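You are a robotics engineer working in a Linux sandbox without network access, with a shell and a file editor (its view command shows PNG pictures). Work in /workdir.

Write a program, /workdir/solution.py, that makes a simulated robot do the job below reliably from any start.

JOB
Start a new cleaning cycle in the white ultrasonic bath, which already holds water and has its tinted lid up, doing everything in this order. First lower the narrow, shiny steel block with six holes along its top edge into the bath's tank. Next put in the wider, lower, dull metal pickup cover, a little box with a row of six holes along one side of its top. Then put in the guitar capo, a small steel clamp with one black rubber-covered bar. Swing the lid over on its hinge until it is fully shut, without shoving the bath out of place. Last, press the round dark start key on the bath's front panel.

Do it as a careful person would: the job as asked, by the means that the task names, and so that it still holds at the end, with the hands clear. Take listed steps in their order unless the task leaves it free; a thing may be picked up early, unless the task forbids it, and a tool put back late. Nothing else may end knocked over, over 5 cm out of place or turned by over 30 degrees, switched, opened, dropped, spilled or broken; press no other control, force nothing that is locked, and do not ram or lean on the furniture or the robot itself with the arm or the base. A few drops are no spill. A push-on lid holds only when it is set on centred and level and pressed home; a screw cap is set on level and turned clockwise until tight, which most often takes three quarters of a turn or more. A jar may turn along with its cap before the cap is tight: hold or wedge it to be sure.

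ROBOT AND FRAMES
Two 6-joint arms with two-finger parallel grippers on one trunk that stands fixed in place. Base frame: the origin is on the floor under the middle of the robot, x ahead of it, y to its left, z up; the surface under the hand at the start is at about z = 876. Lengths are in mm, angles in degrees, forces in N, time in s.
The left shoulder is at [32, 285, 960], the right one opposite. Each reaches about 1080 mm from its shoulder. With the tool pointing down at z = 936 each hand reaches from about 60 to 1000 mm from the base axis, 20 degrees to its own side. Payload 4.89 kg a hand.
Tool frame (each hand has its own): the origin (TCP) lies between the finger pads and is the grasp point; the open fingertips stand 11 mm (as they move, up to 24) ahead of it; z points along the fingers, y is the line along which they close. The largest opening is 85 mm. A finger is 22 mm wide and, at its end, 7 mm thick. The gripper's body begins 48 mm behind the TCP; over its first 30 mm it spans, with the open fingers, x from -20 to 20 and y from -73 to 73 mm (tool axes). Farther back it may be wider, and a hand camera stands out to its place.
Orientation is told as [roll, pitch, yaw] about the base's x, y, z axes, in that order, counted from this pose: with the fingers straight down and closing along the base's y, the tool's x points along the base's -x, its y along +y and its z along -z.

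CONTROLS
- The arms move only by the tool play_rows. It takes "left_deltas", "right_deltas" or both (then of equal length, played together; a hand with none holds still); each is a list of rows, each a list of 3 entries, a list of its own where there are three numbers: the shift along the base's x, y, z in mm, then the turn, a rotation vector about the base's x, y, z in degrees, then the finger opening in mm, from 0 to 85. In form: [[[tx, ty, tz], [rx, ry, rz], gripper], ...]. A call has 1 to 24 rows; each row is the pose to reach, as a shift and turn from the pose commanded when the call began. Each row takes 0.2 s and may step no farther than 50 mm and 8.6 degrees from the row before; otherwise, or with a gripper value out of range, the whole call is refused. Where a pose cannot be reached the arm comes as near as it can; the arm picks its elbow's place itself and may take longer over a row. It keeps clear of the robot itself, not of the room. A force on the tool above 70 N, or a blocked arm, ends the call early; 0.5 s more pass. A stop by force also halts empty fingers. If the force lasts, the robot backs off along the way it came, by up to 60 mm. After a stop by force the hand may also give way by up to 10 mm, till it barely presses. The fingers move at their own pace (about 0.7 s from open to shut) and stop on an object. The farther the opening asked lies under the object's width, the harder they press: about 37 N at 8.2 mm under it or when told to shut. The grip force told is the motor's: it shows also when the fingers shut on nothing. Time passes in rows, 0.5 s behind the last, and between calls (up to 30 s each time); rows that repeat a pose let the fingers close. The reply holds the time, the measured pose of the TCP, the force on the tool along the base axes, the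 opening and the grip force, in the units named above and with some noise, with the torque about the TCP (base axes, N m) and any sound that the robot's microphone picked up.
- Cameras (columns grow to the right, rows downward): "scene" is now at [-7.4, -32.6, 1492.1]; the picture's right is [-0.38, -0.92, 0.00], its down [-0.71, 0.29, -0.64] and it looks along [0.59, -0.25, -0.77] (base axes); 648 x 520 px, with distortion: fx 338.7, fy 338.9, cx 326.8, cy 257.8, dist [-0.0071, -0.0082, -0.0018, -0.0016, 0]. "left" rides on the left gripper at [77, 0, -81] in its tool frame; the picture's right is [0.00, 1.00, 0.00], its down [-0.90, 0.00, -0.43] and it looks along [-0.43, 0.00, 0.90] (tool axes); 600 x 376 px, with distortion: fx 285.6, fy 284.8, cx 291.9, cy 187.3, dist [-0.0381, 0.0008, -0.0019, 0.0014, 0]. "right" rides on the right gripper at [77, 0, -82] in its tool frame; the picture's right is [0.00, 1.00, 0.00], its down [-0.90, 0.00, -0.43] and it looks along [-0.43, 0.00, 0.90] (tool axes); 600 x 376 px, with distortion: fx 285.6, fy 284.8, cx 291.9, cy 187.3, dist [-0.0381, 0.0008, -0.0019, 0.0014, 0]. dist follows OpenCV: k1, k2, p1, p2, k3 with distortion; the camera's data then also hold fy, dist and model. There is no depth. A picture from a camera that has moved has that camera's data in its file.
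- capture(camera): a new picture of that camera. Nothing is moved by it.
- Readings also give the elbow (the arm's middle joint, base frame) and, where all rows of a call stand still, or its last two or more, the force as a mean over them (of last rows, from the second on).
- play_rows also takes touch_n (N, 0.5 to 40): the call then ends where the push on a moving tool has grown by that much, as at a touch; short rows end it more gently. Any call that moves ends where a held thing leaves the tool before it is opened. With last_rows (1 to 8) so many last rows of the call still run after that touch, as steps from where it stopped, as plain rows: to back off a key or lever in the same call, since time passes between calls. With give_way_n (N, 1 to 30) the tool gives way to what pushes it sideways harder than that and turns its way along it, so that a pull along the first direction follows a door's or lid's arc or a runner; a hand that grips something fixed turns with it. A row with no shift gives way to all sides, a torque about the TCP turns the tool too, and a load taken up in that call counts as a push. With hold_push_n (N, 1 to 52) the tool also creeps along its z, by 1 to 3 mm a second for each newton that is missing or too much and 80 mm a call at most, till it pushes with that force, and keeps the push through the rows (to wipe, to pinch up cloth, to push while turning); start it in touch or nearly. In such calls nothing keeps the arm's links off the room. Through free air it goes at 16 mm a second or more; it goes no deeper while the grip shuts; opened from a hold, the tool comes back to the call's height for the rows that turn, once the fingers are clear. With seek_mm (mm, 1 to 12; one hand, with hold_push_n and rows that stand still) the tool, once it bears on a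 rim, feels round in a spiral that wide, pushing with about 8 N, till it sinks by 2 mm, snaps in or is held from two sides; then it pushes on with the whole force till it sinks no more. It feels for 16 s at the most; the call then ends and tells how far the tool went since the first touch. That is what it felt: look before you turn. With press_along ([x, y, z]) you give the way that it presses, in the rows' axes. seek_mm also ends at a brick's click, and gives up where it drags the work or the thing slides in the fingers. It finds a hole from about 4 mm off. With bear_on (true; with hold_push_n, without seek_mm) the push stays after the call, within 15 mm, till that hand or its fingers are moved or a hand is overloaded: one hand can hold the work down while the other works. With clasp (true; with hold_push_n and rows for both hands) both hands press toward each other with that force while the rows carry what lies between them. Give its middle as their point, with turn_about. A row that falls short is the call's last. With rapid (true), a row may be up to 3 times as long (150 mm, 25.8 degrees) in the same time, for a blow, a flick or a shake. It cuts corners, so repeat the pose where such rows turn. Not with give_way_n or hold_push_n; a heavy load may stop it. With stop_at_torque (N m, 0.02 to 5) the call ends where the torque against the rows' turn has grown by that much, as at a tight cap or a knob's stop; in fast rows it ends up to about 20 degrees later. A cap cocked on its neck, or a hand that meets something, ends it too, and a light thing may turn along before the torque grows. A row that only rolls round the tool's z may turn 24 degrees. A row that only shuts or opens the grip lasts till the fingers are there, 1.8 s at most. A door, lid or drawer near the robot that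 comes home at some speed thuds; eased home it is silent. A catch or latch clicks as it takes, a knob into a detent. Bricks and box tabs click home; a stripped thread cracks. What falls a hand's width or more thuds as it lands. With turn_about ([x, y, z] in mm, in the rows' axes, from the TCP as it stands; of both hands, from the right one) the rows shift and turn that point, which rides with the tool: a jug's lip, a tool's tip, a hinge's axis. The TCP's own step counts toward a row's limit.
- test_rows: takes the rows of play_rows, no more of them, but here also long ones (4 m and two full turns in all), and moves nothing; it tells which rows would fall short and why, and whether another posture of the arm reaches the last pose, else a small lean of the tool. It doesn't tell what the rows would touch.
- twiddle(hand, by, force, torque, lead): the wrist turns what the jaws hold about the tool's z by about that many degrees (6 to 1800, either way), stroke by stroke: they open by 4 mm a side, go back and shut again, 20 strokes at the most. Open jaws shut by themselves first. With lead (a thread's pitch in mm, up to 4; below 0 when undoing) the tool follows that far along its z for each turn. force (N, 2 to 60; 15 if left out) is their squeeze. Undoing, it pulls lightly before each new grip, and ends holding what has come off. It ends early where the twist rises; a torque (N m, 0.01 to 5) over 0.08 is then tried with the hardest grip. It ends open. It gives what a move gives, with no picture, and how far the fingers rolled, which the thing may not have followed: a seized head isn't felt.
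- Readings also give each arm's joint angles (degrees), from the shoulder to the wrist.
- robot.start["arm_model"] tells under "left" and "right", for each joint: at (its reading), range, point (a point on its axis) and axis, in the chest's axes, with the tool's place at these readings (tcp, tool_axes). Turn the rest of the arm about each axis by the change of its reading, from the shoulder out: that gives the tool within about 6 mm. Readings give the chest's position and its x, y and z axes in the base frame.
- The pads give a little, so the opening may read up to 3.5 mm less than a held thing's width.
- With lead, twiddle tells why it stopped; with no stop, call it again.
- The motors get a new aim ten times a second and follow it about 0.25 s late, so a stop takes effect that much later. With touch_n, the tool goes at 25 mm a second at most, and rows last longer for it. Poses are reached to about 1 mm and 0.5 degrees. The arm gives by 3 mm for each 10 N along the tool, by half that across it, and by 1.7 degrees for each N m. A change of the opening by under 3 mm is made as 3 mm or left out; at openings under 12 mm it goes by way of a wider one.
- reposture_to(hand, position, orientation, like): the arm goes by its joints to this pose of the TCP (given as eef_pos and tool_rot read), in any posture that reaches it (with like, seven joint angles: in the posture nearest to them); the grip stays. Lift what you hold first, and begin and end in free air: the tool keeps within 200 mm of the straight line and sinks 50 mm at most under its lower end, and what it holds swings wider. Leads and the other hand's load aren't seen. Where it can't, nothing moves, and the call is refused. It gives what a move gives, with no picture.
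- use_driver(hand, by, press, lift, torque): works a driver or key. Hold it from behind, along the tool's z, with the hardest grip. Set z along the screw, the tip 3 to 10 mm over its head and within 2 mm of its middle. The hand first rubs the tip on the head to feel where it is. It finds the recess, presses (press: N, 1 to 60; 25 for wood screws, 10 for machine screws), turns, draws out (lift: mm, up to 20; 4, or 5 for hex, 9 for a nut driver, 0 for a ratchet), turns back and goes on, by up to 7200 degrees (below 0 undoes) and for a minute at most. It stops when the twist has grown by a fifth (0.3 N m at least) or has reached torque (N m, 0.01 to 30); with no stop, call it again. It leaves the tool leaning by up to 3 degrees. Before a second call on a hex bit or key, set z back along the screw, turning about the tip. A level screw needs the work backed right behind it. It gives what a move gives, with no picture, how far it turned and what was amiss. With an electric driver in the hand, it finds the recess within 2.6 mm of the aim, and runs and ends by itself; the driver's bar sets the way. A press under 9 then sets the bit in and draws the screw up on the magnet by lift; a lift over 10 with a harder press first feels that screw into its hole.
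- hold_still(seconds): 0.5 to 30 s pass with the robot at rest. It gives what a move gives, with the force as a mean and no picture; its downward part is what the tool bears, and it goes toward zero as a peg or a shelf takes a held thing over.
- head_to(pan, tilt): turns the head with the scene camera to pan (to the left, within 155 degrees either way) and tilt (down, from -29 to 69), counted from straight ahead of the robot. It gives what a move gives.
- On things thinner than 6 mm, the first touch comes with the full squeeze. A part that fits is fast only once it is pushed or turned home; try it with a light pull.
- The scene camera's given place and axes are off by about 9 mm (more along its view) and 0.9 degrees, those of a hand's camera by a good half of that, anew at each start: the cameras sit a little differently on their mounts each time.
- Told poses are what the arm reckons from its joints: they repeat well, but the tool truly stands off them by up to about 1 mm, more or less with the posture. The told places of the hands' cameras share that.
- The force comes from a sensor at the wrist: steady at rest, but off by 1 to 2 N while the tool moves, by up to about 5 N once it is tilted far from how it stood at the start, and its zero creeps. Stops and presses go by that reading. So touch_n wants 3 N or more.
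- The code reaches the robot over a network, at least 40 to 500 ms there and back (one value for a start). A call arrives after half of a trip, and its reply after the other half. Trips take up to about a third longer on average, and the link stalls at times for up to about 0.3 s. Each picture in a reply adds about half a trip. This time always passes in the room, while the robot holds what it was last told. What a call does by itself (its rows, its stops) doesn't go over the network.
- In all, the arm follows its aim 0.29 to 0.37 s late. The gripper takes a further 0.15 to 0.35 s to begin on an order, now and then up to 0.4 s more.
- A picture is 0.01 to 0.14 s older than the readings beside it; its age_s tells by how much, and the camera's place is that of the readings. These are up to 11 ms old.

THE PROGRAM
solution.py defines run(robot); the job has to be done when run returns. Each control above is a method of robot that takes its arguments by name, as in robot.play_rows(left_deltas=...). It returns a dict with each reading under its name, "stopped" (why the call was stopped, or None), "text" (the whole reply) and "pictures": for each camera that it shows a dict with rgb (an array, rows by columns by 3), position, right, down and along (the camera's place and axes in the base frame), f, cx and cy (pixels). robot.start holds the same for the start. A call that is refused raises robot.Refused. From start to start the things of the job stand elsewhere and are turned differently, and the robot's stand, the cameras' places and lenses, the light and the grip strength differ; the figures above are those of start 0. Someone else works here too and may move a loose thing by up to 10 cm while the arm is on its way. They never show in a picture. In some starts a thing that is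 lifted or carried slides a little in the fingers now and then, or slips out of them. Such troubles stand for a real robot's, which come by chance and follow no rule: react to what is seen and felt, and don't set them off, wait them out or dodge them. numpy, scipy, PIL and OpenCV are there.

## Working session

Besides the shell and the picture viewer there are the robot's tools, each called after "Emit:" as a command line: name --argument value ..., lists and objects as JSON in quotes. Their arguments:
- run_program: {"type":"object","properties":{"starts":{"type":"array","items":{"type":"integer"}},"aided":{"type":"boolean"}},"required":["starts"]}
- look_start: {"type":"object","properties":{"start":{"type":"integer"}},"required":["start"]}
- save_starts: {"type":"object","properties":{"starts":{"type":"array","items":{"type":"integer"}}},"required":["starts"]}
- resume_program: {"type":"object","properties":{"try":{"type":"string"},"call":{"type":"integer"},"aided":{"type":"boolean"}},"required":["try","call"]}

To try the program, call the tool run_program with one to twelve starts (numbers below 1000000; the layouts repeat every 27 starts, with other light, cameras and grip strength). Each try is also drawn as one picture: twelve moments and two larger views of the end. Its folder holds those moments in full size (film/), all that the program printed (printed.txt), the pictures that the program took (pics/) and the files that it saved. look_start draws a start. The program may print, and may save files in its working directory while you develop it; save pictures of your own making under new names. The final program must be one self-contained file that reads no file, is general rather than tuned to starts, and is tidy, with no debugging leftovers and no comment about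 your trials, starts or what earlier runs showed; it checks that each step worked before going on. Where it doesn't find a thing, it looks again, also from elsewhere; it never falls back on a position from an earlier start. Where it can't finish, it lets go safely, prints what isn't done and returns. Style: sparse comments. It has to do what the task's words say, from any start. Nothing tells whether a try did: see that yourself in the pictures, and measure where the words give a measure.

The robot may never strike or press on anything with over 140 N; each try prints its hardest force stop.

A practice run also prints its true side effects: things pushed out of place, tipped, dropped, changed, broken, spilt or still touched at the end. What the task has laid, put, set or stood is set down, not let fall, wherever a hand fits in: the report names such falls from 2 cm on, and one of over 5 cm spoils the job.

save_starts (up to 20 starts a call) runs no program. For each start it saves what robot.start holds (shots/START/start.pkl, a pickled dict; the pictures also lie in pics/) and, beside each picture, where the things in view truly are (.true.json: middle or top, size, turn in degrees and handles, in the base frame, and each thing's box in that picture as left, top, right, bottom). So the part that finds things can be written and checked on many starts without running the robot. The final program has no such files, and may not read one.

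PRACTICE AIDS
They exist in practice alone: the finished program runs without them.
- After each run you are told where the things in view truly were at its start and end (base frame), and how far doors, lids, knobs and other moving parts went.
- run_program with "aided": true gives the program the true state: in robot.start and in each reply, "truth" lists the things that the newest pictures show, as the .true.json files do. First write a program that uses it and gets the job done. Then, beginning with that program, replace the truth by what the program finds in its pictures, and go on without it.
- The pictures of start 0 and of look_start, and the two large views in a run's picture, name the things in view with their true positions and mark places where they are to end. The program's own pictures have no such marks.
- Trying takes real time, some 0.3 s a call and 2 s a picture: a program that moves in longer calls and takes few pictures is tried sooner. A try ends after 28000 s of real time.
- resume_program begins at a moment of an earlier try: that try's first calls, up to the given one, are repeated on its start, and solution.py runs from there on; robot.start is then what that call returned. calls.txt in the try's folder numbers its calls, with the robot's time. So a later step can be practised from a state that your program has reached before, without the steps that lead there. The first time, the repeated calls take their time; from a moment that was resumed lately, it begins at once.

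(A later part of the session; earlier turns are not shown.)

Emit:
run_program --starts '[596,600,601,602,603,604,605,606,607,608,609,620]'

```text
start 596: the program ran to its end; ended at 409 s after 252 calls; force stops 0; side effects: none; picture: runs/038_start596/film.png
truly, at the start (base frame, mm): tremolo block middle [361.0, -90.0, 894.0], turned -90.0 degrees; ultrasonic bath middle [966.0, 65.0, 929.0], turned -102.0 degrees; pickup cover middle [373.0, 253.0, 885.0], turned 94.0 degrees; capo middle [567.0, -721.0, 885.0], turned 173.0 degrees; bath lid middle [1016.0, 54.0, 1052.0], turned to 74.0 degrees (shut 0.0, open 100.0); start key middle [889.0, 31.0, 902.0], slid to -0.0 (shut 0.0, open 2.0); fourth tuning key middle [527.0, 70.0, 886.0], turned to -0.0 degrees (shut 0.0, open 360.0); oiling tin middle [540.0, 200.0, 882.0], turned -90.0 degrees; fifth tuning key middle [527.0, 34.0, 886.0], turned to -0.0 degrees (shut 0.0, open 360.0); sixth tuning key middle [527.0, -2.0, 886.0], turned to -0.0 degrees (shut 0.0, open 360.0)
truly, at the end (base frame, mm): ultrasonic bath middle [966.0, 65.0, 929.0], turned -102.0 degrees; bath lid middle [964.0, 65.0, 986.0], turned to -0.0 degrees (shut 0.0, open 100.0); start key middle [889.0, 31.0, 902.0], slid to -0.0 (shut 0.0, open 2.0); felt rubbing block middle [520.0, -610.0, 891.0], turned -10.0 degrees; press ram middle [670.0, 400.0, 1012.0], slid to 0.0 (shut 0.0, open 24.0); press lever middle [734.0, 368.0, 1142.0], turned to -0.0 degrees (shut 0.0, open 110.0)
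truly, parts that move: bath lid turns from 0 (shut) to 100 (open) degrees: 74 at the start, -0 to 74 on the way, -0 at the end; start key slides from 0 (shut) to 2 (open) mm: -0 at the start, -0 to 1.5 on the way, -0 at the end; fourth tuning key turns from 0 (shut) to 360 (open) degrees: -0 at the start, -0 to -0 on the way, -0 at the end; fifth tuning key turns from 0 (shut) to 360 (open) degrees: -0 at the start, -0 to -0 on the way, -0 at the end; sixth tuning key turns from 0 (shut) to 360 (open) degrees: -0 at the start, -0 to -0 on the way, -0 at the end; capo jaw turns from 10 (shut) to -8 (open) degrees: -0 at the start, -0 to 0.2 on the way, 0.2 at the end; third tuning key turns from 0 (shut) to 360 (open) degrees: 0 at the start, 0 to 0 on the way, 0 at the end; second tuning key turns from 0 (shut) to 360 (open) degrees: 0 at the start, 0 to 0 on the way, 0 at the end
Trouble: the steel block slipped out of the fingers.
Done.

start 600: the program ran to its end; ended at 401 s after 242 calls; force stops 0; side effects: none; picture: runs/038_start600/film.png
truly, at the start (base frame, mm): tremolo block middle [439.0, -76.0, 894.0], turned -125.0 degrees; ultrasonic bath middle [960.0, 90.0, 929.0], turned -90.0 degrees; pickup cover middle [428.0, 289.0, 885.0], turned 21.0 degrees; capo middle [674.0, -843.0, 885.0], turned -90.0 degrees; bath lid middle [1012.0, 90.0, 1052.0], turned to 75.0 degrees (shut 0.0, open 100.0); start key middle [892.0, 40.0, 902.0], slid to -0.0 (shut 0.0, open 2.0); guitar neck middle [630.0, -207.0, 891.0], turned 90.0 degrees; sixth tuning key middle [577.0, -2.0, 886.0], turned to -0.0 degrees (shut 0.0, open 360.0); fifth tuning key middle [577.0, 34.0, 886.0], turned to -0.0 degrees (shut 0.0, open 360.0)
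truly, at the end (base frame, mm): tremolo block middle [965.0, 140.0, 943.0], turned 180.0 degrees; ultrasonic bath middle [960.0, 90.0, 929.0], turned -90.0 degrees; bath lid middle [958.0, 90.0, 986.0], turned to -0.0 degrees (shut 0.0, open 100.0); start key middle [892.0, 40.0, 902.0], slid to -0.0 (shut 0.0, open 2.0); felt rubbing block middle [570.0, -610.0, 891.0], turned -10.0 degrees
truly, parts that move: bath lid turns from 0 (shut) to 100 (open) degrees: 75 at the start, -0 to 75 on the way, -0 at the end; start key slides from 0 (shut) to 2 (open) mm: -0 at the start, -0 to 1.5 on the way, -0 at the end; sixth tuning key turns from 0 (shut) to 360 (open) degrees: -0 at the start, -0 to -0 on the way, -0 at the end; fifth tuning key turns from 0 (shut) to 360 (open) degrees: -0 at the start, -0 to -0 on the way, -0 at the end; fourth tuning key turns from 0 (shut) to 360 (open) degrees: -0 at the start, -0 to -0 on the way, -0 at the end; third tuning key turns from 0 (shut) to 360 (open) degrees: 0 at the start, 0 to 0 on the way, 0 at the end; second tuning key turns from 0 (shut) to 360 (open) degrees: 0 at the start, 0 to 0 on the way, 0 at the end; first tuning key turns from 0 (shut) to 360 (open) degrees: 0 at the start, 0 to 0 on the way, 0 at the end
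Trouble: the steel block slipped out of the fingers.
Trouble: the capo slipped out of the fingers.
The capo lies in the tank.
Done.

start 601: the program ran to its end; ended at 410 s after 228 calls; force stops 0; side effects: none; picture: runs/038_start601/film.png
truly, at the start (base frame, mm): tremolo block middle [361.0, 82.0, 894.0], turned 87.0 degrees; ultrasonic bath middle [954.0, 353.0, 929.0], turned -84.0 degrees; pickup cover middle [278.0, 336.0, 885.0], turned -125.0 degrees; capo middle [419.0, -472.0, 885.0], turned -172.0 degrees; bath lid middle [1006.0, 358.0, 1052.0], turned to 74.8 degrees (shut 0.0, open 100.0); start key middle [892.0, 296.0, 902.0], slid to -0.0 (shut 0.0, open 2.0); guitar neck middle [580.0, 93.0, 891.0], turned 90.0 degrees
truly, at the end (base frame, mm): tremolo block middle [957.0, 405.0, 943.0], turned 6.0 degrees; ultrasonic bath middle [954.0, 353.0, 929.0], turned -84.0 degrees; bath lid middle [952.0, 353.0, 986.0], turned to -0.0 degrees (shut 0.0, open 100.0); start key middle [892.0, 296.0, 902.0], slid to -0.0 (shut 0.0, open 2.0); press lever middle [734.0, 668.0, 1142.0], turned to -0.0 degrees (shut 0.0, open 110.0); oiling tin middle [540.0, 500.0, 882.0], turned -90.0 degrees; guitar body middle [373.0, -763.0, 907.0], turned -90.0 degrees; press ram middle [670.0, 700.0, 1012.0], slid to 0.0 (shut 0.0, open 24.0); black wire middle [458.0, -817.0, 929.0]; brown wire middle [453.0, -835.0, 933.0]; earbud middle [600.0, -605.0, 886.0], turned -90.0 degrees; truss rod wrench middle [613.0, -496.0, 885.0], turned 177.0 degrees; fourth tuning key middle [527.0, 370.0, 886.0], turned to -0.0 degrees (shut 0.0, open 360.0); vape pen middle [662.0, -520.0, 931.0], turned -85.0 degrees; guitar pick middle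 [604.0, -627.0, 880.0], turned -90.0 degrees
truly, parts that move: bath lid turns from 0 (shut) to 100 (open) degrees: 74.8 at the start, -0 to 74.8 on the way, -0 at the end; start key slides from 0 (shut) to 2 (open) mm: -0 at the start, -0 to 1.5 on the way, -0 at the end; capo jaw turns from 10 (shut) to -8 (open) degrees: -0 at the start, -0.1 to -0 on the way, -0.1 at the end; sixth tuning key turns from 0 (shut) to 360 (open) degrees: -0 at the start, -0 to -0 on the way, -0 at the end; fifth tuning key turns from 0 (shut) to 360 (open) degrees: -0 at the start, -0 to -0 on the way, -0 at the end; first tuning key turns from 0 (shut) to 360 (open) degrees: 0 at the start, 0 to 0 on the way, 0 at the end; fourth tuning key turns from 0 (shut) to 360 (open) degrees: -0 at the start, -0 to -0 on the way, -0 at the end; second tuning key turns from 0 (shut) to 360 (open) degrees: 0 at the start, 0 to 0 on the way, 0 at the end
Done.

start 602: the program ran to its end; ended at 424 s after 196 calls; force stops 0; side effects: none; picture: runs/038_start602/film.png
truly, at the start (base frame, mm): tremolo block middle [447.0, 230.0, 894.0], turned 5.0 degrees; ultrasonic bath middle [969.0, 373.0, 929.0], turned -85.0 degrees; pickup cover middle [451.0, 161.0, 885.0], turned 1.0 degrees; capo middle [453.0, -485.0, 885.0], turned 21.0 degrees; bath lid middle [1021.0, 377.0, 1052.0], turned to 74.8 degrees (shut 0.0, open 100.0); start key middle [905.0, 318.0, 902.0], slid to -0.0 (shut 0.0, open 2.0); guitar neck middle [580.0, 93.0, 891.0], turned 90.0 degrees; fourth tuning key middle [527.0, 370.0, 886.0], turned to -0.0 degrees (shut 0.0, open 360.0); fifth tuning key middle [527.0, 334.0, 886.0], turned to -0.0 degrees (shut 0.0, open 360.0); sixth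 tuning key middle [527.0, 298.0, 886.0], turned to -0.0 degrees (shut 0.0, open 360.0); oiling tin middle [540.0, 500.0, 882.0], turned -90.0 degrees; felt rubbing block middle [520.0, -310.0, 891.0], turned -10.0 degrees; third tuning key middle [633.0, 370.0, 886.0], turned to 0.0 degrees (shut 0.0, open 360.0); second tuning key middle [633.0, 334.0, 886.0], turned to 0.0 degrees (shut 0.0, open 360.0); press lever middle [734.0, 668.0, 1142.0], turned to -0.0 degrees (shut 0.0, open 110.0)
truly, at the end (base frame, mm): tremolo block middle [968.0, 424.0, 943.0], turned 4.0 degrees; ultrasonic bath middle [969.0, 373.0, 929.0], turned -85.0 degrees; bath lid middle [967.0, 373.0, 986.0], turned to -0.0 degrees (shut 0.0, open 100.0); start key middle [905.0, 317.0, 902.0], slid to -0.0 (shut 0.0, open 2.0); press lever middle [734.0, 668.0, 1142.0], turned to -0.0 degrees (shut 0.0, open 110.0); oiling tin middle [540.0, 500.0, 882.0], turned -90.0 degrees; guitar body middle [373.0, -764.0, 907.0], turned -90.0 degrees; press ram middle [670.0, 700.0, 1012.0], slid to 0.0 (shut 0.0, open 24.0); black wire middle [457.0, -817.0, 929.0]; brown wire middle [452.0, -835.0, 933.0]; earbud middle [600.0, -605.0, 886.0], turned -90.0 degrees; truss rod wrench middle [613.0, -496.0, 885.0], turned 177.0 degrees; vape pen middle [661.0, -520.0, 931.0], turned -85.0 degrees; fourth tuning key middle [527.0, 370.0, 886.0], turned to -0.0 degrees (shut 0.0, open 360.0); guitar pick middle [604.0, -627.0, 880.0], turned -90.0 degrees
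truly, parts that move: bath lid turns from 0 (shut) to 100 (open) degrees: 74.8 at the start, -0 to 74.8 on the way, -0 at the end; start key slides from 0 (shut) to 2 (open) mm: -0 at the start, -0 to 1.5 on the way, -0 at the end; fourth tuning key turns from 0 (shut) to 360 (open) degrees: -0 at the start, -0 to -0 on the way, -0 at the end; fifth tuning key turns from 0 (shut) to 360 (open) degrees: -0 at the start, -0 to -0 on the way, -0 at the end; sixth tuning key turns from 0 (shut) to 360 (open) degrees: -0 at the start, -0 to -0 on the way, -0 at the end; third tuning key turns from 0 (shut) to 360 (open) degrees: 0 at the start, 0 to 0 on the way, 0 at the end; second tuning key turns from 0 (shut) to 360 (open) degrees: 0 at the start, 0 to 0 on the way, 0 at the end; press lever turns from 0 (shut) to 110 (open) degrees: -0 at the start, -0 to -0 on the way, -0 at the end
Done.

start 603: the program ran to its end; ended at 370 s after 228 calls; force stops 0; side effects: none; picture: runs/038_start603/film.png
truly, at the start (base frame, mm): tremolo block middle [335.0, 191.0, 894.0], turned -166.0 degrees; ultrasonic bath middle [910.0, 140.0, 929.0], turned -90.0 degrees; pickup cover middle [447.0, -60.0, 885.0], turned -92.0 degrees; capo middle [462.0, -706.0, 885.0], turned 58.0 degrees; bath lid middle [962.0, 140.0, 1052.0], turned to 75.0 degrees (shut 0.0, open 100.0); start key middle [842.0, 90.0, 902.0], slid to -0.0 (shut 0.0, open 2.0)
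truly, at the end (base frame, mm): tremolo block middle [915.0, 189.0, 943.0], turned 179.0 degrees; ultrasonic bath middle [910.0, 140.0, 929.0], turned -90.0 degrees; bath lid middle [908.0, 140.0, 986.0], turned to -0.0 degrees (shut 0.0, open 100.0); start key middle [842.0, 90.0, 902.0], slid to -0.0 (shut 0.0, open 2.0); felt rubbing block middle [520.0, -560.0, 891.0], turned -10.0 degrees; press ram middle [670.0, 450.0, 1012.0], slid to 0.0 (shut 0.0, open 24.0); press lever middle [734.0, 418.0, 1142.0], turned to -0.0 degrees (shut 0.0, open 110.0)
truly, parts that move: bath lid turns from 0 (shut) to 100 (open) degrees: 75 at the start, -0 to 75 on the way, -0 at the end; start key slides from 0 (shut) to 2 (open) mm: -0 at the start, -0 to 1.5 on the way, -0 at the end; capo jaw turns from 10 (shut) to -8 (open) degrees: -0 at the start, -0 to -0 on the way, 0 at the end; fifth tuning key turns from 0 (shut) to 360 (open) degrees: -0 at the start, -0 to -0 on the way, -0 at the end; fourth tuning key turns from 0 (shut) to 360 (open) degrees: -0 at the start, -0 to -0 on the way, -0 at the end; sixth tuning key turns from 0 (shut) to 360 (open) degrees: -0 at the start, -0 to -0 on the way, -0 at the end; second tuning key turns from 0 (shut) to 360 (open) degrees: 0 at the start, 0 to 0 on the way, 0 at the end; third tuning key turns from 0 (shut) to 360 (open) degrees: 0 at the start, 0 to 0 on the way, 0 at the end
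Trouble: the steel block slipped out of the fingers.
Trouble: the pickup cover slipped out of the fingers.
Done.

start 604: the program ran to its end; ended at 378 s after 198 calls; force stops 0; side effects: none; picture: runs/038_start604/film.png
truly, at the start (base frame, mm): tremolo block middle [355.0, 12.0, 894.0], turned -123.0 degrees; ultrasonic bath middle [910.0, 90.0, 929.0], turned -90.0 degrees; pickup cover middle [419.0, 223.0, 885.0], turned -66.0 degrees; capo middle [624.0, -843.0, 885.0], turned -90.0 degrees; bath lid middle [962.0, 90.0, 1052.0], turned to 75.0 degrees (shut 0.0, open 100.0); start key middle [842.0, 40.0, 902.0], slid to -0.0 (shut 0.0, open 2.0)
truly, at the end (base frame, mm): tremolo block middle [916.0, 139.0, 943.0], turned -180.0 degrees; ultrasonic bath middle [910.0, 90.0, 929.0], turned -90.0 degrees; bath lid middle [908.0, 90.0, 986.0], turned to -0.0 degrees (shut 0.0, open 100.0); start key middle [842.0, 40.0, 902.0], slid to -0.0 (shut 0.0, open 2.0); felt rubbing block middle [520.0, -610.0, 891.0], turned -10.0 degrees; press ram middle [670.0, 400.0, 1012.0], slid to 0.0 (shut 0.0, open 24.0); press lever middle [734.0, 368.0, 1142.0], turned to -0.0 degrees (shut 0.0, open 110.0)
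truly, parts that move: bath lid turns from 0 (shut) to 100 (open) degrees: 75 at the start, -0 to 75 on the way, -0 at the end; start key slides from 0 (shut) to 2 (open) mm: -0 at the start, -0 to 1.5 on the way, -0 at the end; fourth tuning key turns from 0 (shut) to 360 (open) degrees: -0 at the start, -0 to -0 on the way, -0 at the end; fifth tuning key turns from 0 (shut) to 360 (open) degrees: -0 at the start, -0 to -0 on the way, -0 at the end; sixth tuning key turns from 0 (shut) to 360 (open) degrees: -0 at the start, -0 to -0 on the way, -0 at the end; third tuning key turns from 0 (shut) to 360 (open) degrees: 0 at the start, 0 to 0 on the way, 0 at the end; second tuning key turns from 0 (shut) to 360 (open) degrees: 0 at the start, 0 to 0 on the way, 0 at the end; first tuning key turns from 0 (shut) to 360 (open) degrees: 0 at the start, 0 to 0 on the way, 0 at the end
Done.

start 605: the program ran to its end; ended at 408 s after 258 calls; force stops 0; side effects: none; picture: runs/038_start605/film.png
truly, at the start (base frame, mm): tremolo block middle [427.0, -255.0, 894.0], turned -78.0 degrees; ultrasonic bath middle [960.0, 40.0, 929.0], turned -90.0 degrees; pickup cover middle [345.0, 144.0, 885.0], turned -6.0 degrees; capo middle [517.0, -772.0, 885.0], turned 103.0 degrees; bath lid middle [1012.0, 40.0, 1052.0], turned to 75.0 degrees (shut 0.0, open 100.0); start key middle [892.0, -10.0, 902.0], slid to -0.0 (shut 0.0, open 2.0); guitar neck middle [630.0, -257.0, 891.0], turned 90.0 degrees; sixth tuning key middle [577.0, -52.0, 886.0], turned to -0.0 degrees (shut 0.0, open 360.0); fifth tuning key middle [577.0, -16.0, 886.0], turned to -0.0 degrees (shut 0.0, open 360.0); jack soldering jig middle [750.0, -220.0, 891.0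], turned -80.0 degrees; solder spool middle [754.0, -328.0, 890.0], turned -130.0 degrees; control plate middle [710.0, -100.0, 877.0], turned -86.0 degrees; first tuning key middle [683.0, -52.0, 886.0], turned to 0.0 degrees (shut 0.0, open 360.0); fourth tuning key middle [577.0, 20.0, 886.0], turned to -0.0 degrees (shut 0.0, open 360.0)
truly, at the end (base frame, mm): tremolo block middle [962.0, 88.0, 943.0], turned 1.0 degrees; ultrasonic bath middle [961.0, 40.0, 929.0], turned -89.0 degrees; bath lid middle [959.0, 40.0, 986.0], turned to -0.0 degrees (shut 0.0, open 100.0); start key middle [894.0, -11.0, 902.0], slid to -0.0 (shut 0.0, open 2.0); felt rubbing block middle [570.0, -660.0, 891.0], turned -10.0 degrees
truly, parts that move: bath lid turns from 0 (shut) to 100 (open) degrees: 75 at the start, -0 to 75 on the way, -0 at the end; start key slides from 0 (shut) to 2 (open) mm: -0 at the start, -0 to 1.5 on the way, -0 at the end; sixth tuning key turns from 0 (shut) to 360 (open) degrees: -0 at the start, -0 to -0 on the way, -0 at the end; fifth tuning key turns from 0 (shut) to 360 (open) degrees: -0 at the start, -0 to -0 on the way, -0 at the end; first tuning key turns from 0 (shut) to 360 (open) degrees: 0 at the start, 0 to 0 on the way, 0 at the end; fourth tuning key turns from 0 (shut) to 360 (open) degrees: -0 at the start, -0 to -0 on the way, -0 at the end; capo jaw turns from 10 (shut) to -8 (open) degrees: -0 at the start, -0 to -0 on the way, -0 at the end; third tuning key turns from 0 (shut) to 360 (open) degrees: 0 at the start, 0 to 0 on the way, 0 at the end
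Trouble: the grip on the pickup cover missed.
Done.

start 606: the program ran to its end; ended at 361 s after 222 calls; force stops 0; side effects: none; picture: runs/038_start606/film.png
truly, at the start (base frame, mm): tremolo block middle [287.0, -61.0, 894.0], turned -102.0 degrees; ultrasonic bath middle [960.0, 140.0, 929.0], turned -90.0 degrees; pickup cover middle [375.0, 272.0, 885.0], turned -37.0 degrees; capo middle [672.0, -677.0, 885.0], turned 91.0 degrees; bath lid middle [1012.0, 140.0, 1052.0], turned to 75.0 degrees (shut 0.0, open 100.0); start key middle [892.0, 90.0, 902.0], slid to -0.0 (shut 0.0, open 2.0); fourth tuning key middle [577.0, 120.0, 886.0], turned to -0.0 degrees (shut 0.0, open 360.0); fifth tuning key middle [577.0, 84.0, 886.0], turned to -0.0 degrees (shut 0.0, open 360.0); sixth tuning key middle [577.0, 48.0, 886.0], turned to -0.0 degrees (shut 0.0, open 360.0)
truly, at the end (base frame, mm): tremolo block middle [967.0, 189.0, 943.0], turned 180.0 degrees; ultrasonic bath middle [960.0, 140.0, 929.0], turned -90.0 degrees; bath lid middle [958.0, 140.0, 986.0], turned to -0.0 degrees (shut 0.0, open 100.0); start key middle [892.0, 90.0, 902.0], slid to -0.0 (shut 0.0, open 2.0); felt rubbing block middle [570.0, -560.0, 891.0], turned -10.0 degrees; press ram middle [720.0, 450.0, 1012.0], slid to 0.0 (shut 0.0, open 24.0)
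truly, parts that move: bath lid turns from 0 (shut) to 100 (open) degrees: 75 at the start, -0 to 75 on the way, -0 at the end; start key slides from 0 (shut) to 2 (open) mm: -0 at the start, -0 to 1.5 on the way, -0 at the end; fourth tuning key turns from 0 (shut) to 360 (open) degrees: -0 at the start, -0 to -0 on the way, -0 at the end; fifth tuning key turns from 0 (shut) to 360 (open) degrees: -0 at the start, -0 to -0 on the way, -0 at the end; sixth tuning key turns from 0 (shut) to 360 (open) degrees: -0 at the start, -0 to -0 on the way, -0 at the end; second tuning key turns from 0 (shut) to 360 (open) degrees: 0 at the start, 0 to 0 on the way, 0 at the end; third tuning key turns from 0 (shut) to 360 (open) degrees: 0 at the start, 0 to 0 on the way, 0 at the end; first tuning key turns from 0 (shut) to 360 (open) degrees: 0 at the start, 0 to 0 on the way, 0 at the end
Trouble: the pickup cover is not where it was.
Done.

start 607: the program ran to its end; ended at 395 s after 218 calls; force stops 0; side effects: none; picture: runs/038_start607/film.png
truly, at the start (base frame, mm): tremolo block middle [430.0, -119.0, 894.0], turned -147.0 degrees; ultrasonic bath middle [960.0, 40.0, 929.0], turned -90.0 degrees; pickup cover middle [486.0, 34.0, 885.0], turned 86.0 degrees; capo middle [497.0, -809.0, 885.0], turned -169.0 degrees; bath lid middle [1012.0, 40.0, 1052.0], turned to 75.0 degrees (shut 0.0, open 100.0); start key middle [892.0, -10.0, 902.0], slid to -0.0 (shut 0.0, open 2.0); fourth tuning key middle [577.0, 20.0, 886.0], turned to -0.0 degrees (shut 0.0, open 360.0); oiling tin middle [590.0, 150.0, 882.0], turned -90.0 degrees
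truly, at the end (base frame, mm): tremolo block middle [965.0, 92.0, 943.0], turned 180.0 degrees; ultrasonic bath middle [960.0, 40.0, 929.0], turned -90.0 degrees; bath lid middle [958.0, 40.0, 986.0], turned to -0.0 degrees (shut 0.0, open 100.0); start key middle [892.0, -10.0, 902.0], slid to -0.0 (shut 0.0, open 2.0); felt rubbing block middle [570.0, -660.0, 891.0], turned -10.0 degrees
truly, parts that move: bath lid turns from 0 (shut) to 100 (open) degrees: 75 at the start, -0 to 75 on the way, -0 at the end; start key slides from 0 (shut) to 2 (open) mm: -0 at the start, -0 to 1.5 on the way, -0 at the end; fourth tuning key turns from 0 (shut) to 360 (open) degrees: -0 at the start, -0 to -0 on the way, -0 at the end; fifth tuning key turns from 0 (shut) to 360 (open) degrees: -0 at the start, -0 to -0 on the way, -0 at the end; sixth tuning key turns from 0 (shut) to 360 (open) degrees: -0 at the start, -0 to -0 on the way, -0 at the end; third tuning key turns from 0 (shut) to 360 (open) degrees: 0 at the start, 0 to 0 on the way, 0 at the end; second tuning key turns from 0 (shut) to 360 (open) degrees: 0 at the start, 0 to 0 on the way, 0 at the end; first tuning key turns from 0 (shut) to 360 (open) degrees: 0 at the start, 0 to 0 on the way, 0 at the end
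Done.

start 608: the program ran to its end; ended at 353 s after 201 calls; force stops 0; side effects: none; picture: runs/038_start608/film.png
truly, at the start (base frame, mm): tremolo block middle [336.0, -79.0, 894.0], turned 162.0 degrees; ultrasonic bath middle [910.0, 90.0, 929.0], turned -90.0 degrees; pickup cover middle [264.0, 278.0, 885.0], turned -114.0 degrees; capo middle [624.0, -843.0, 885.0], turned -90.0 degrees; bath lid middle [962.0, 90.0, 1052.0], turned to 75.0 degrees (shut 0.0, open 100.0); start key middle [842.0, 40.0, 902.0], slid to -0.0 (shut 0.0, open 2.0); fourth tuning key middle [527.0, 70.0, 886.0], turned to -0.0 degrees (shut 0.0, open 360.0); fifth tuning key middle [527.0, 34.0, 886.0], turned to -0.0 degrees (shut 0.0, open 360.0); oiling tin middle [540.0, 200.0, 882.0], turned -90.0 degrees; sixth tuning key middle [527.0, -2.0, 886.0], turned to -0.0 degrees (shut 0.0, open 360.0)
truly, at the end (base frame, mm): tremolo block middle [913.0, 140.0, 943.0], turned 180.0 degrees; ultrasonic bath middle [910.0, 90.0, 929.0], turned -90.0 degrees; bath lid middle [908.0, 90.0, 986.0], turned to -0.0 degrees (shut 0.0, open 100.0); start key middle [842.0, 40.0, 902.0], slid to -0.0 (shut 0.0, open 2.0); felt rubbing block middle [520.0, -610.0, 891.0], turned -10.0 degrees; press ram middle [670.0, 400.0, 1012.0], slid to 0.0 (shut 0.0, open 24.0); press lever middle [734.0, 368.0, 1142.0], turned to -0.0 degrees (shut 0.0, open 110.0)
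truly, parts that move: bath lid turns from 0 (shut) to 100 (open) degrees: 75 at the start, -0 to 75 on the way, -0 at the end; start key slides from 0 (shut) to 2 (open) mm: -0 at the start, -0 to 1.5 on the way, -0 at the end; fourth tuning key turns from 0 (shut) to 360 (open) degrees: -0 at the start, -0 to -0 on the way, -0 at the end; fifth tuning key turns from 0 (shut) to 360 (open) degrees: -0 at the start, -0 to -0 on the way, -0 at the end; sixth tuning key turns from 0 (shut) to 360 (open) degrees: -0 at the start, -0 to -0 on the way, -0 at the end; third tuning key turns from 0 (shut) to 360 (open) degrees: 0 at the start, 0 to 0 on the way, 0 at the end; second tuning key turns from 0 (shut) to 360 (open) degrees: 0 at the start, 0 to 0 on the way, 0 at the end; first tuning key turns from 0 (shut) to 360 (open) degrees: 0 at the start, 0 to 0 on the way, 0 at the end
Done.

start 609: the program ran to its end; ended at 344 s after 199 calls; force stops 0; side effects: none; picture: runs/038_start609/film.png
truly, at the start (base frame, mm): tremolo block middle [301.0, -56.0, 894.0], turned 103.0 degrees; ultrasonic bath middle [947.0, 78.0, 929.0], turned -92.0 degrees; pickup cover middle [410.0, 332.0, 885.0], turned -43.0 degrees; capo middle [534.0, -720.0, 885.0], turned 172.0 degrees; bath lid middle [999.0, 76.0, 1052.0], turned to 74.8 degrees (shut 0.0, open 100.0); start key middle [877.0, 30.0, 902.0], slid to -0.0 (shut 0.0, open 2.0)
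truly, at the end (base frame, mm): tremolo block middle [955.0, 128.0, 943.0], turned 179.0 degrees; ultrasonic bath middle [947.0, 77.0, 929.0], turned -92.0 degrees; bath lid middle [945.0, 77.0, 986.0], turned to -0.0 degrees (shut 0.0, open 100.0); start key middle [877.0, 30.0, 902.0], slid to -0.0 (shut 0.0, open 2.0); felt rubbing block middle [570.0, -610.0, 891.0], turned -10.0 degrees
truly, parts that move: bath lid turns from 0 (shut) to 100 (open) degrees: 74.8 at the start, -0 to 74.8 on the way, -0 at the end; start key slides from 0 (shut) to 2 (open) mm: -0 at the start, -0 to 1.5 on the way, -0 at the end; capo jaw turns from 10 (shut) to -8 (open) degrees: -0 at the start, -0 to -0 on the way, 0 at the end; fourth tuning key turns from 0 (shut) to 360 (open) degrees: -0 at the start, -0 to -0 on the way, -0 at the end; fifth tuning key turns from 0 (shut) to 360 (open) degrees: -0 at the start, -0 to -0 on the way, -0 at the end; sixth tuning key turns from 0 (shut) to 360 (open) degrees: -0 at the start, -0 to -0 on the way, -0 at the end; third tuning key turns from 0 (shut) to 360 (open) degrees: 0 at the start, 0 to 0 on the way, 0 at the end; second tuning key turns from 0 (shut) to 360 (open) degrees: 0 at the start, 0 to 0 on the way, 0 at the end
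Done.

start 620: the program ran to its end; ended at 378 s after 199 calls; force stops 0; side effects: none; picture: runs/038_start620/film.png
truly, at the start (base frame, mm): tremolo block middle [314.0, -103.0, 894.0], turned 103.0 degrees; ultrasonic bath middle [910.0, 140.0, 929.0], turned -90.0 degrees; pickup cover middle [446.0, 243.0, 885.0], turned 135.0 degrees; capo middle [517.0, -684.0, 885.0], turned 4.0 degrees; bath lid middle [962.0, 140.0, 1052.0], turned to 75.0 degrees (shut 0.0, open 100.0); start key middle [842.0, 90.0, 902.0], slid to -0.0 (shut 0.0, open 2.0); fourth tuning key middle [527.0, 120.0, 886.0], turned to -0.0 degrees (shut 0.0, open 360.0); oiling tin middle [540.0, 250.0, 882.0], turned -90.0 degrees; press lever middle [734.0, 418.0, 1142.0], turned to -0.0 degrees (shut 0.0, open 110.0); fifth tuning key middle [527.0, 84.0, 886.0], turned to -0.0 degrees (shut 0.0, open 360.0); sixth tuning key middle [527.0, 48.0, 886.0], turned to -0.0 degrees (shut 0.0, open 360.0); press ram middle [670.0, 450.0, 1012.0], slid to 0.0 (shut 0.0, open 24.0); third tuning key middle [633.0, 120.0, 886.0], turned to 0.0 degrees (shut 0.0, open 360.0); second tuning key middle [633.0, 84.0, 886.0], turned to 0.0 degrees (shut 0.0, open 360.0); fret middle [680.0, 300.0, 900.0], slid to 0.0 (shut 0.0, open 2.0); first tuning key middle [633.0, 48.0, 886.0], turned to 0.0 degrees (shut 0.0, open 360.0)
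truly, at the end (base frame, mm): tremolo block middle [913.0, 190.0, 943.0], turned -180.0 degrees; ultrasonic bath middle [910.0, 140.0, 929.0], turned -90.0 degrees; bath lid middle [908.0, 140.0, 986.0], turned to -0.0 degrees (shut 0.0, open 100.0); start key middle [842.0, 90.0, 902.0], slid to -0.0 (shut 0.0, open 2.0); felt rubbing block middle [520.0, -560.0, 891.0], turned -10.0 degrees; press ram middle [670.0, 450.0, 1012.0], slid to 0.0 (shut 0.0, open 24.0); press lever middle [734.0, 418.0, 1142.0], turned to -0.0 degrees (shut 0.0, open 110.0)
truly, parts that move: bath lid turns from 0 (shut) to 100 (open) degrees: 75 at the start, -0 to 75 on the way, -0 at the end; start key slides from 0 (shut) to 2 (open) mm: -0 at the start, -0 to 1.5 on the way, -0 at the end; fourth tuning key turns from 0 (shut) to 360 (open) degrees: -0 at the start, -0 to -0 on the way, -0 at the end; press lever turns from 0 (shut) to 110 (open) degrees: -0 at the start, -0 to -0 on the way, -0 at the end; fifth tuning key turns from 0 (shut) to 360 (open) degrees: -0 at the start, -0 to -0 on the way, -0 at the end; sixth tuning key turns from 0 (shut) to 360 (open) degrees: -0 at the start, -0 to -0 on the way, -0 at the end; press ram slides from 0 (shut) to 24 (open) mm: 0 at the start, 0 to 0 on the way, 0 at the end; third tuning key turns from 0 (shut) to 360 (open) degrees: 0 at the start, 0 to 0 on the way, 0 at the end
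Done.
```

```bash
cd /workdir; cat dev/tanks.py; python dev/tanks.py '038*'; ls runs/038_start600/pics | tail -15; tail -45 runs/038_start600/calls.txt | cut -c1-200
```

```text
import sys,glob,cv2,numpy as np,os
ims=[]
for run in sorted(sum([glob.glob('/workdir/runs/'+a) for a in sys.argv[1:]],[])):
    P=sorted(glob.glob(run+'/pics/*left*.png'))
    im=cv2.imread(P[-3])[20:170,170:430][::-1,::-1]; im=cv2.resize(im,None,fx=1.7,fy=1.7,interpolation=cv2.INTER_CUBIC)
    im=np.clip(im*(200/np.percentile(im,97)),0,255).astype(np.uint8)
    cv2.putText(im,os.path.basename(run),(5,15),0,.5,(0,255,255),1); ims.append(im)
while len(ims)%4: ims.append(0*ims[0])
cv2.imwrite('/tmp/a.jpg',np.vstack([np.hstack(ims[i:i+4]) for i in range(0,len(ims),4)]),[1,90])
226_left.png
235_left.json
235_left.png
237_left.json
237_left.png
239_left.json
239_left.png
241_left.json
241_left.png
245_left.json
245_left.png
258_left.json
258_left.png
261_left.json
261_left.png
198 330.6 s play_rows
199 330.7 s capture
200 332.2 s play_rows
201 332.3 s capture
202 333.7 s play_rows
203 333.9 s capture
204 337.2 s play_rows
205 337.4 s capture
206 339.2 s play_rows
207 340.8 s play_rows
208 340.9 s capture
209 341.1 s test_rows
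210 341.3 s test_rows
211 341.5 s test_rows
212 341.6 s test_rows
213 343.9 s play_rows
214 347.2 s play_rows
215 352.4 s play_rows
216 354.1 s play_rows
217 358.1 s play_rows
218 359.6 s play_rows
219 361.3 s play_rows
220 361.4 s capture
221 363.6 s play_rows
222 365.1 s play_rows
223 365.2 s capture
224 367.8 s play_rows
225 370.5 s play_rows
226 371.9 s play_rows
227 374.4 s play_rows
228 375.7 s play_rows
229 377.1 s play_rows
230 378.4 s play_rows
231 379.7 s play_rows
232 381.0 s play_rows
233 382.4 s play_rows
234 383.8 s play_rows
235 385.2 s play_rows
236 386.5 s play_rows
237 387.8 s play_rows
238 389.2 s play_rows
239 390.5 s play_rows
240 394.4 s play_rows
241 395.4 s play_rows
242 401.3 s play_rows
```

View /tmp/a.jpg

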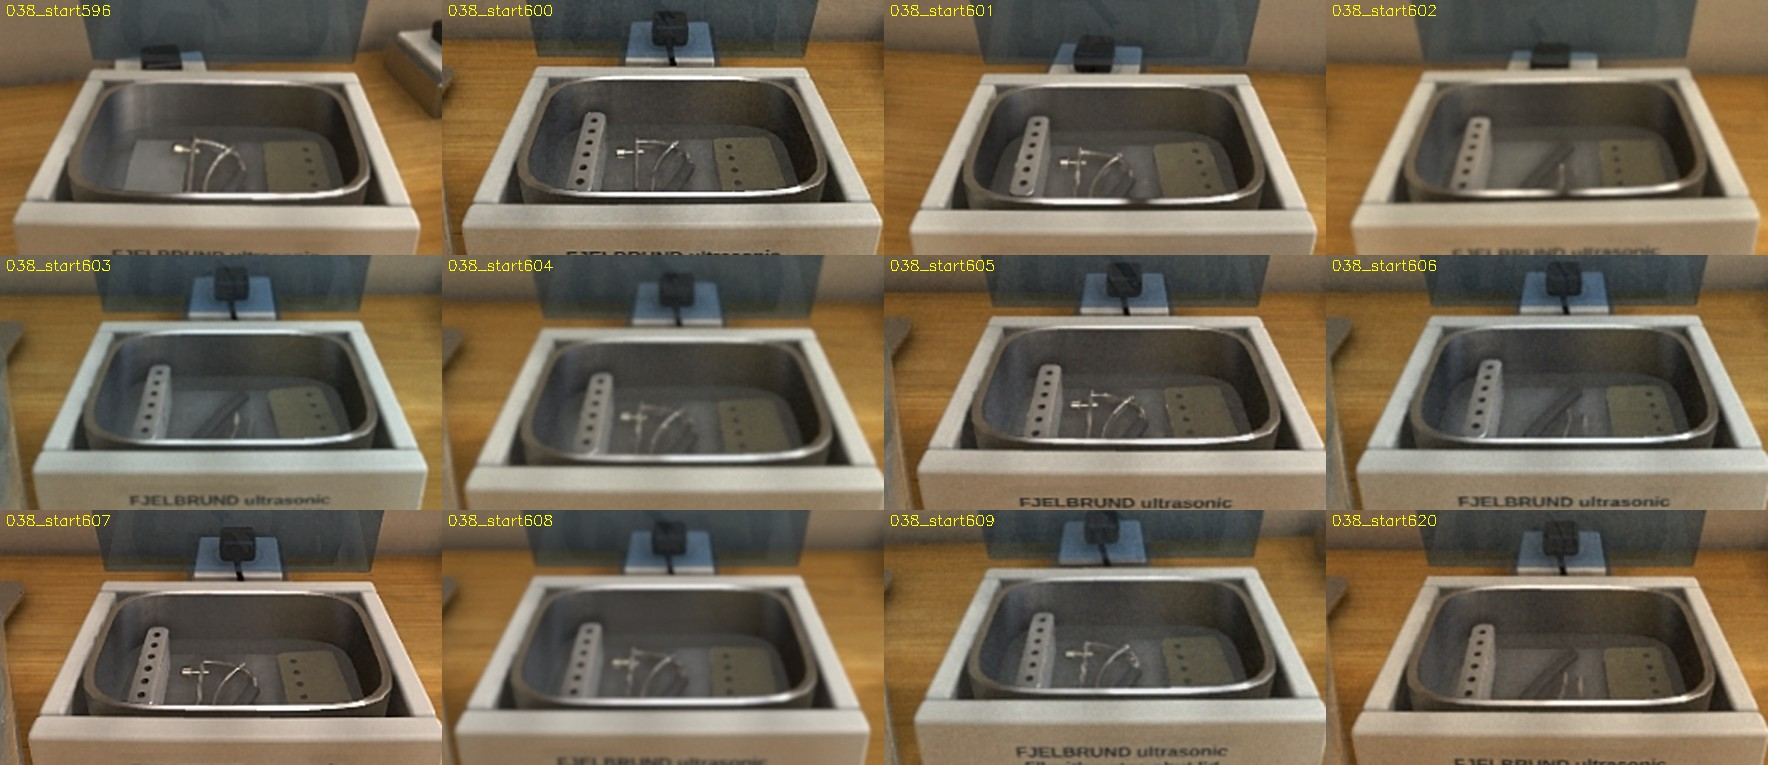

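```bash
cd /workdir; ls runs/038_start600/film; python - <<'E'
import cv2,glob,numpy as np,os
im=cv2.imread('runs/038_start600/film.png'); print(im.shape)
E
```

```text
00_0s.png
01_24s.png
02_40s.png
03_64s.png
04_89s.png
05_116s.png
06_142s.png
07_181s.png
08_229s.png
09_290s.png
10_341s.png
11_401s.png
(1000, 1280, 3)
```

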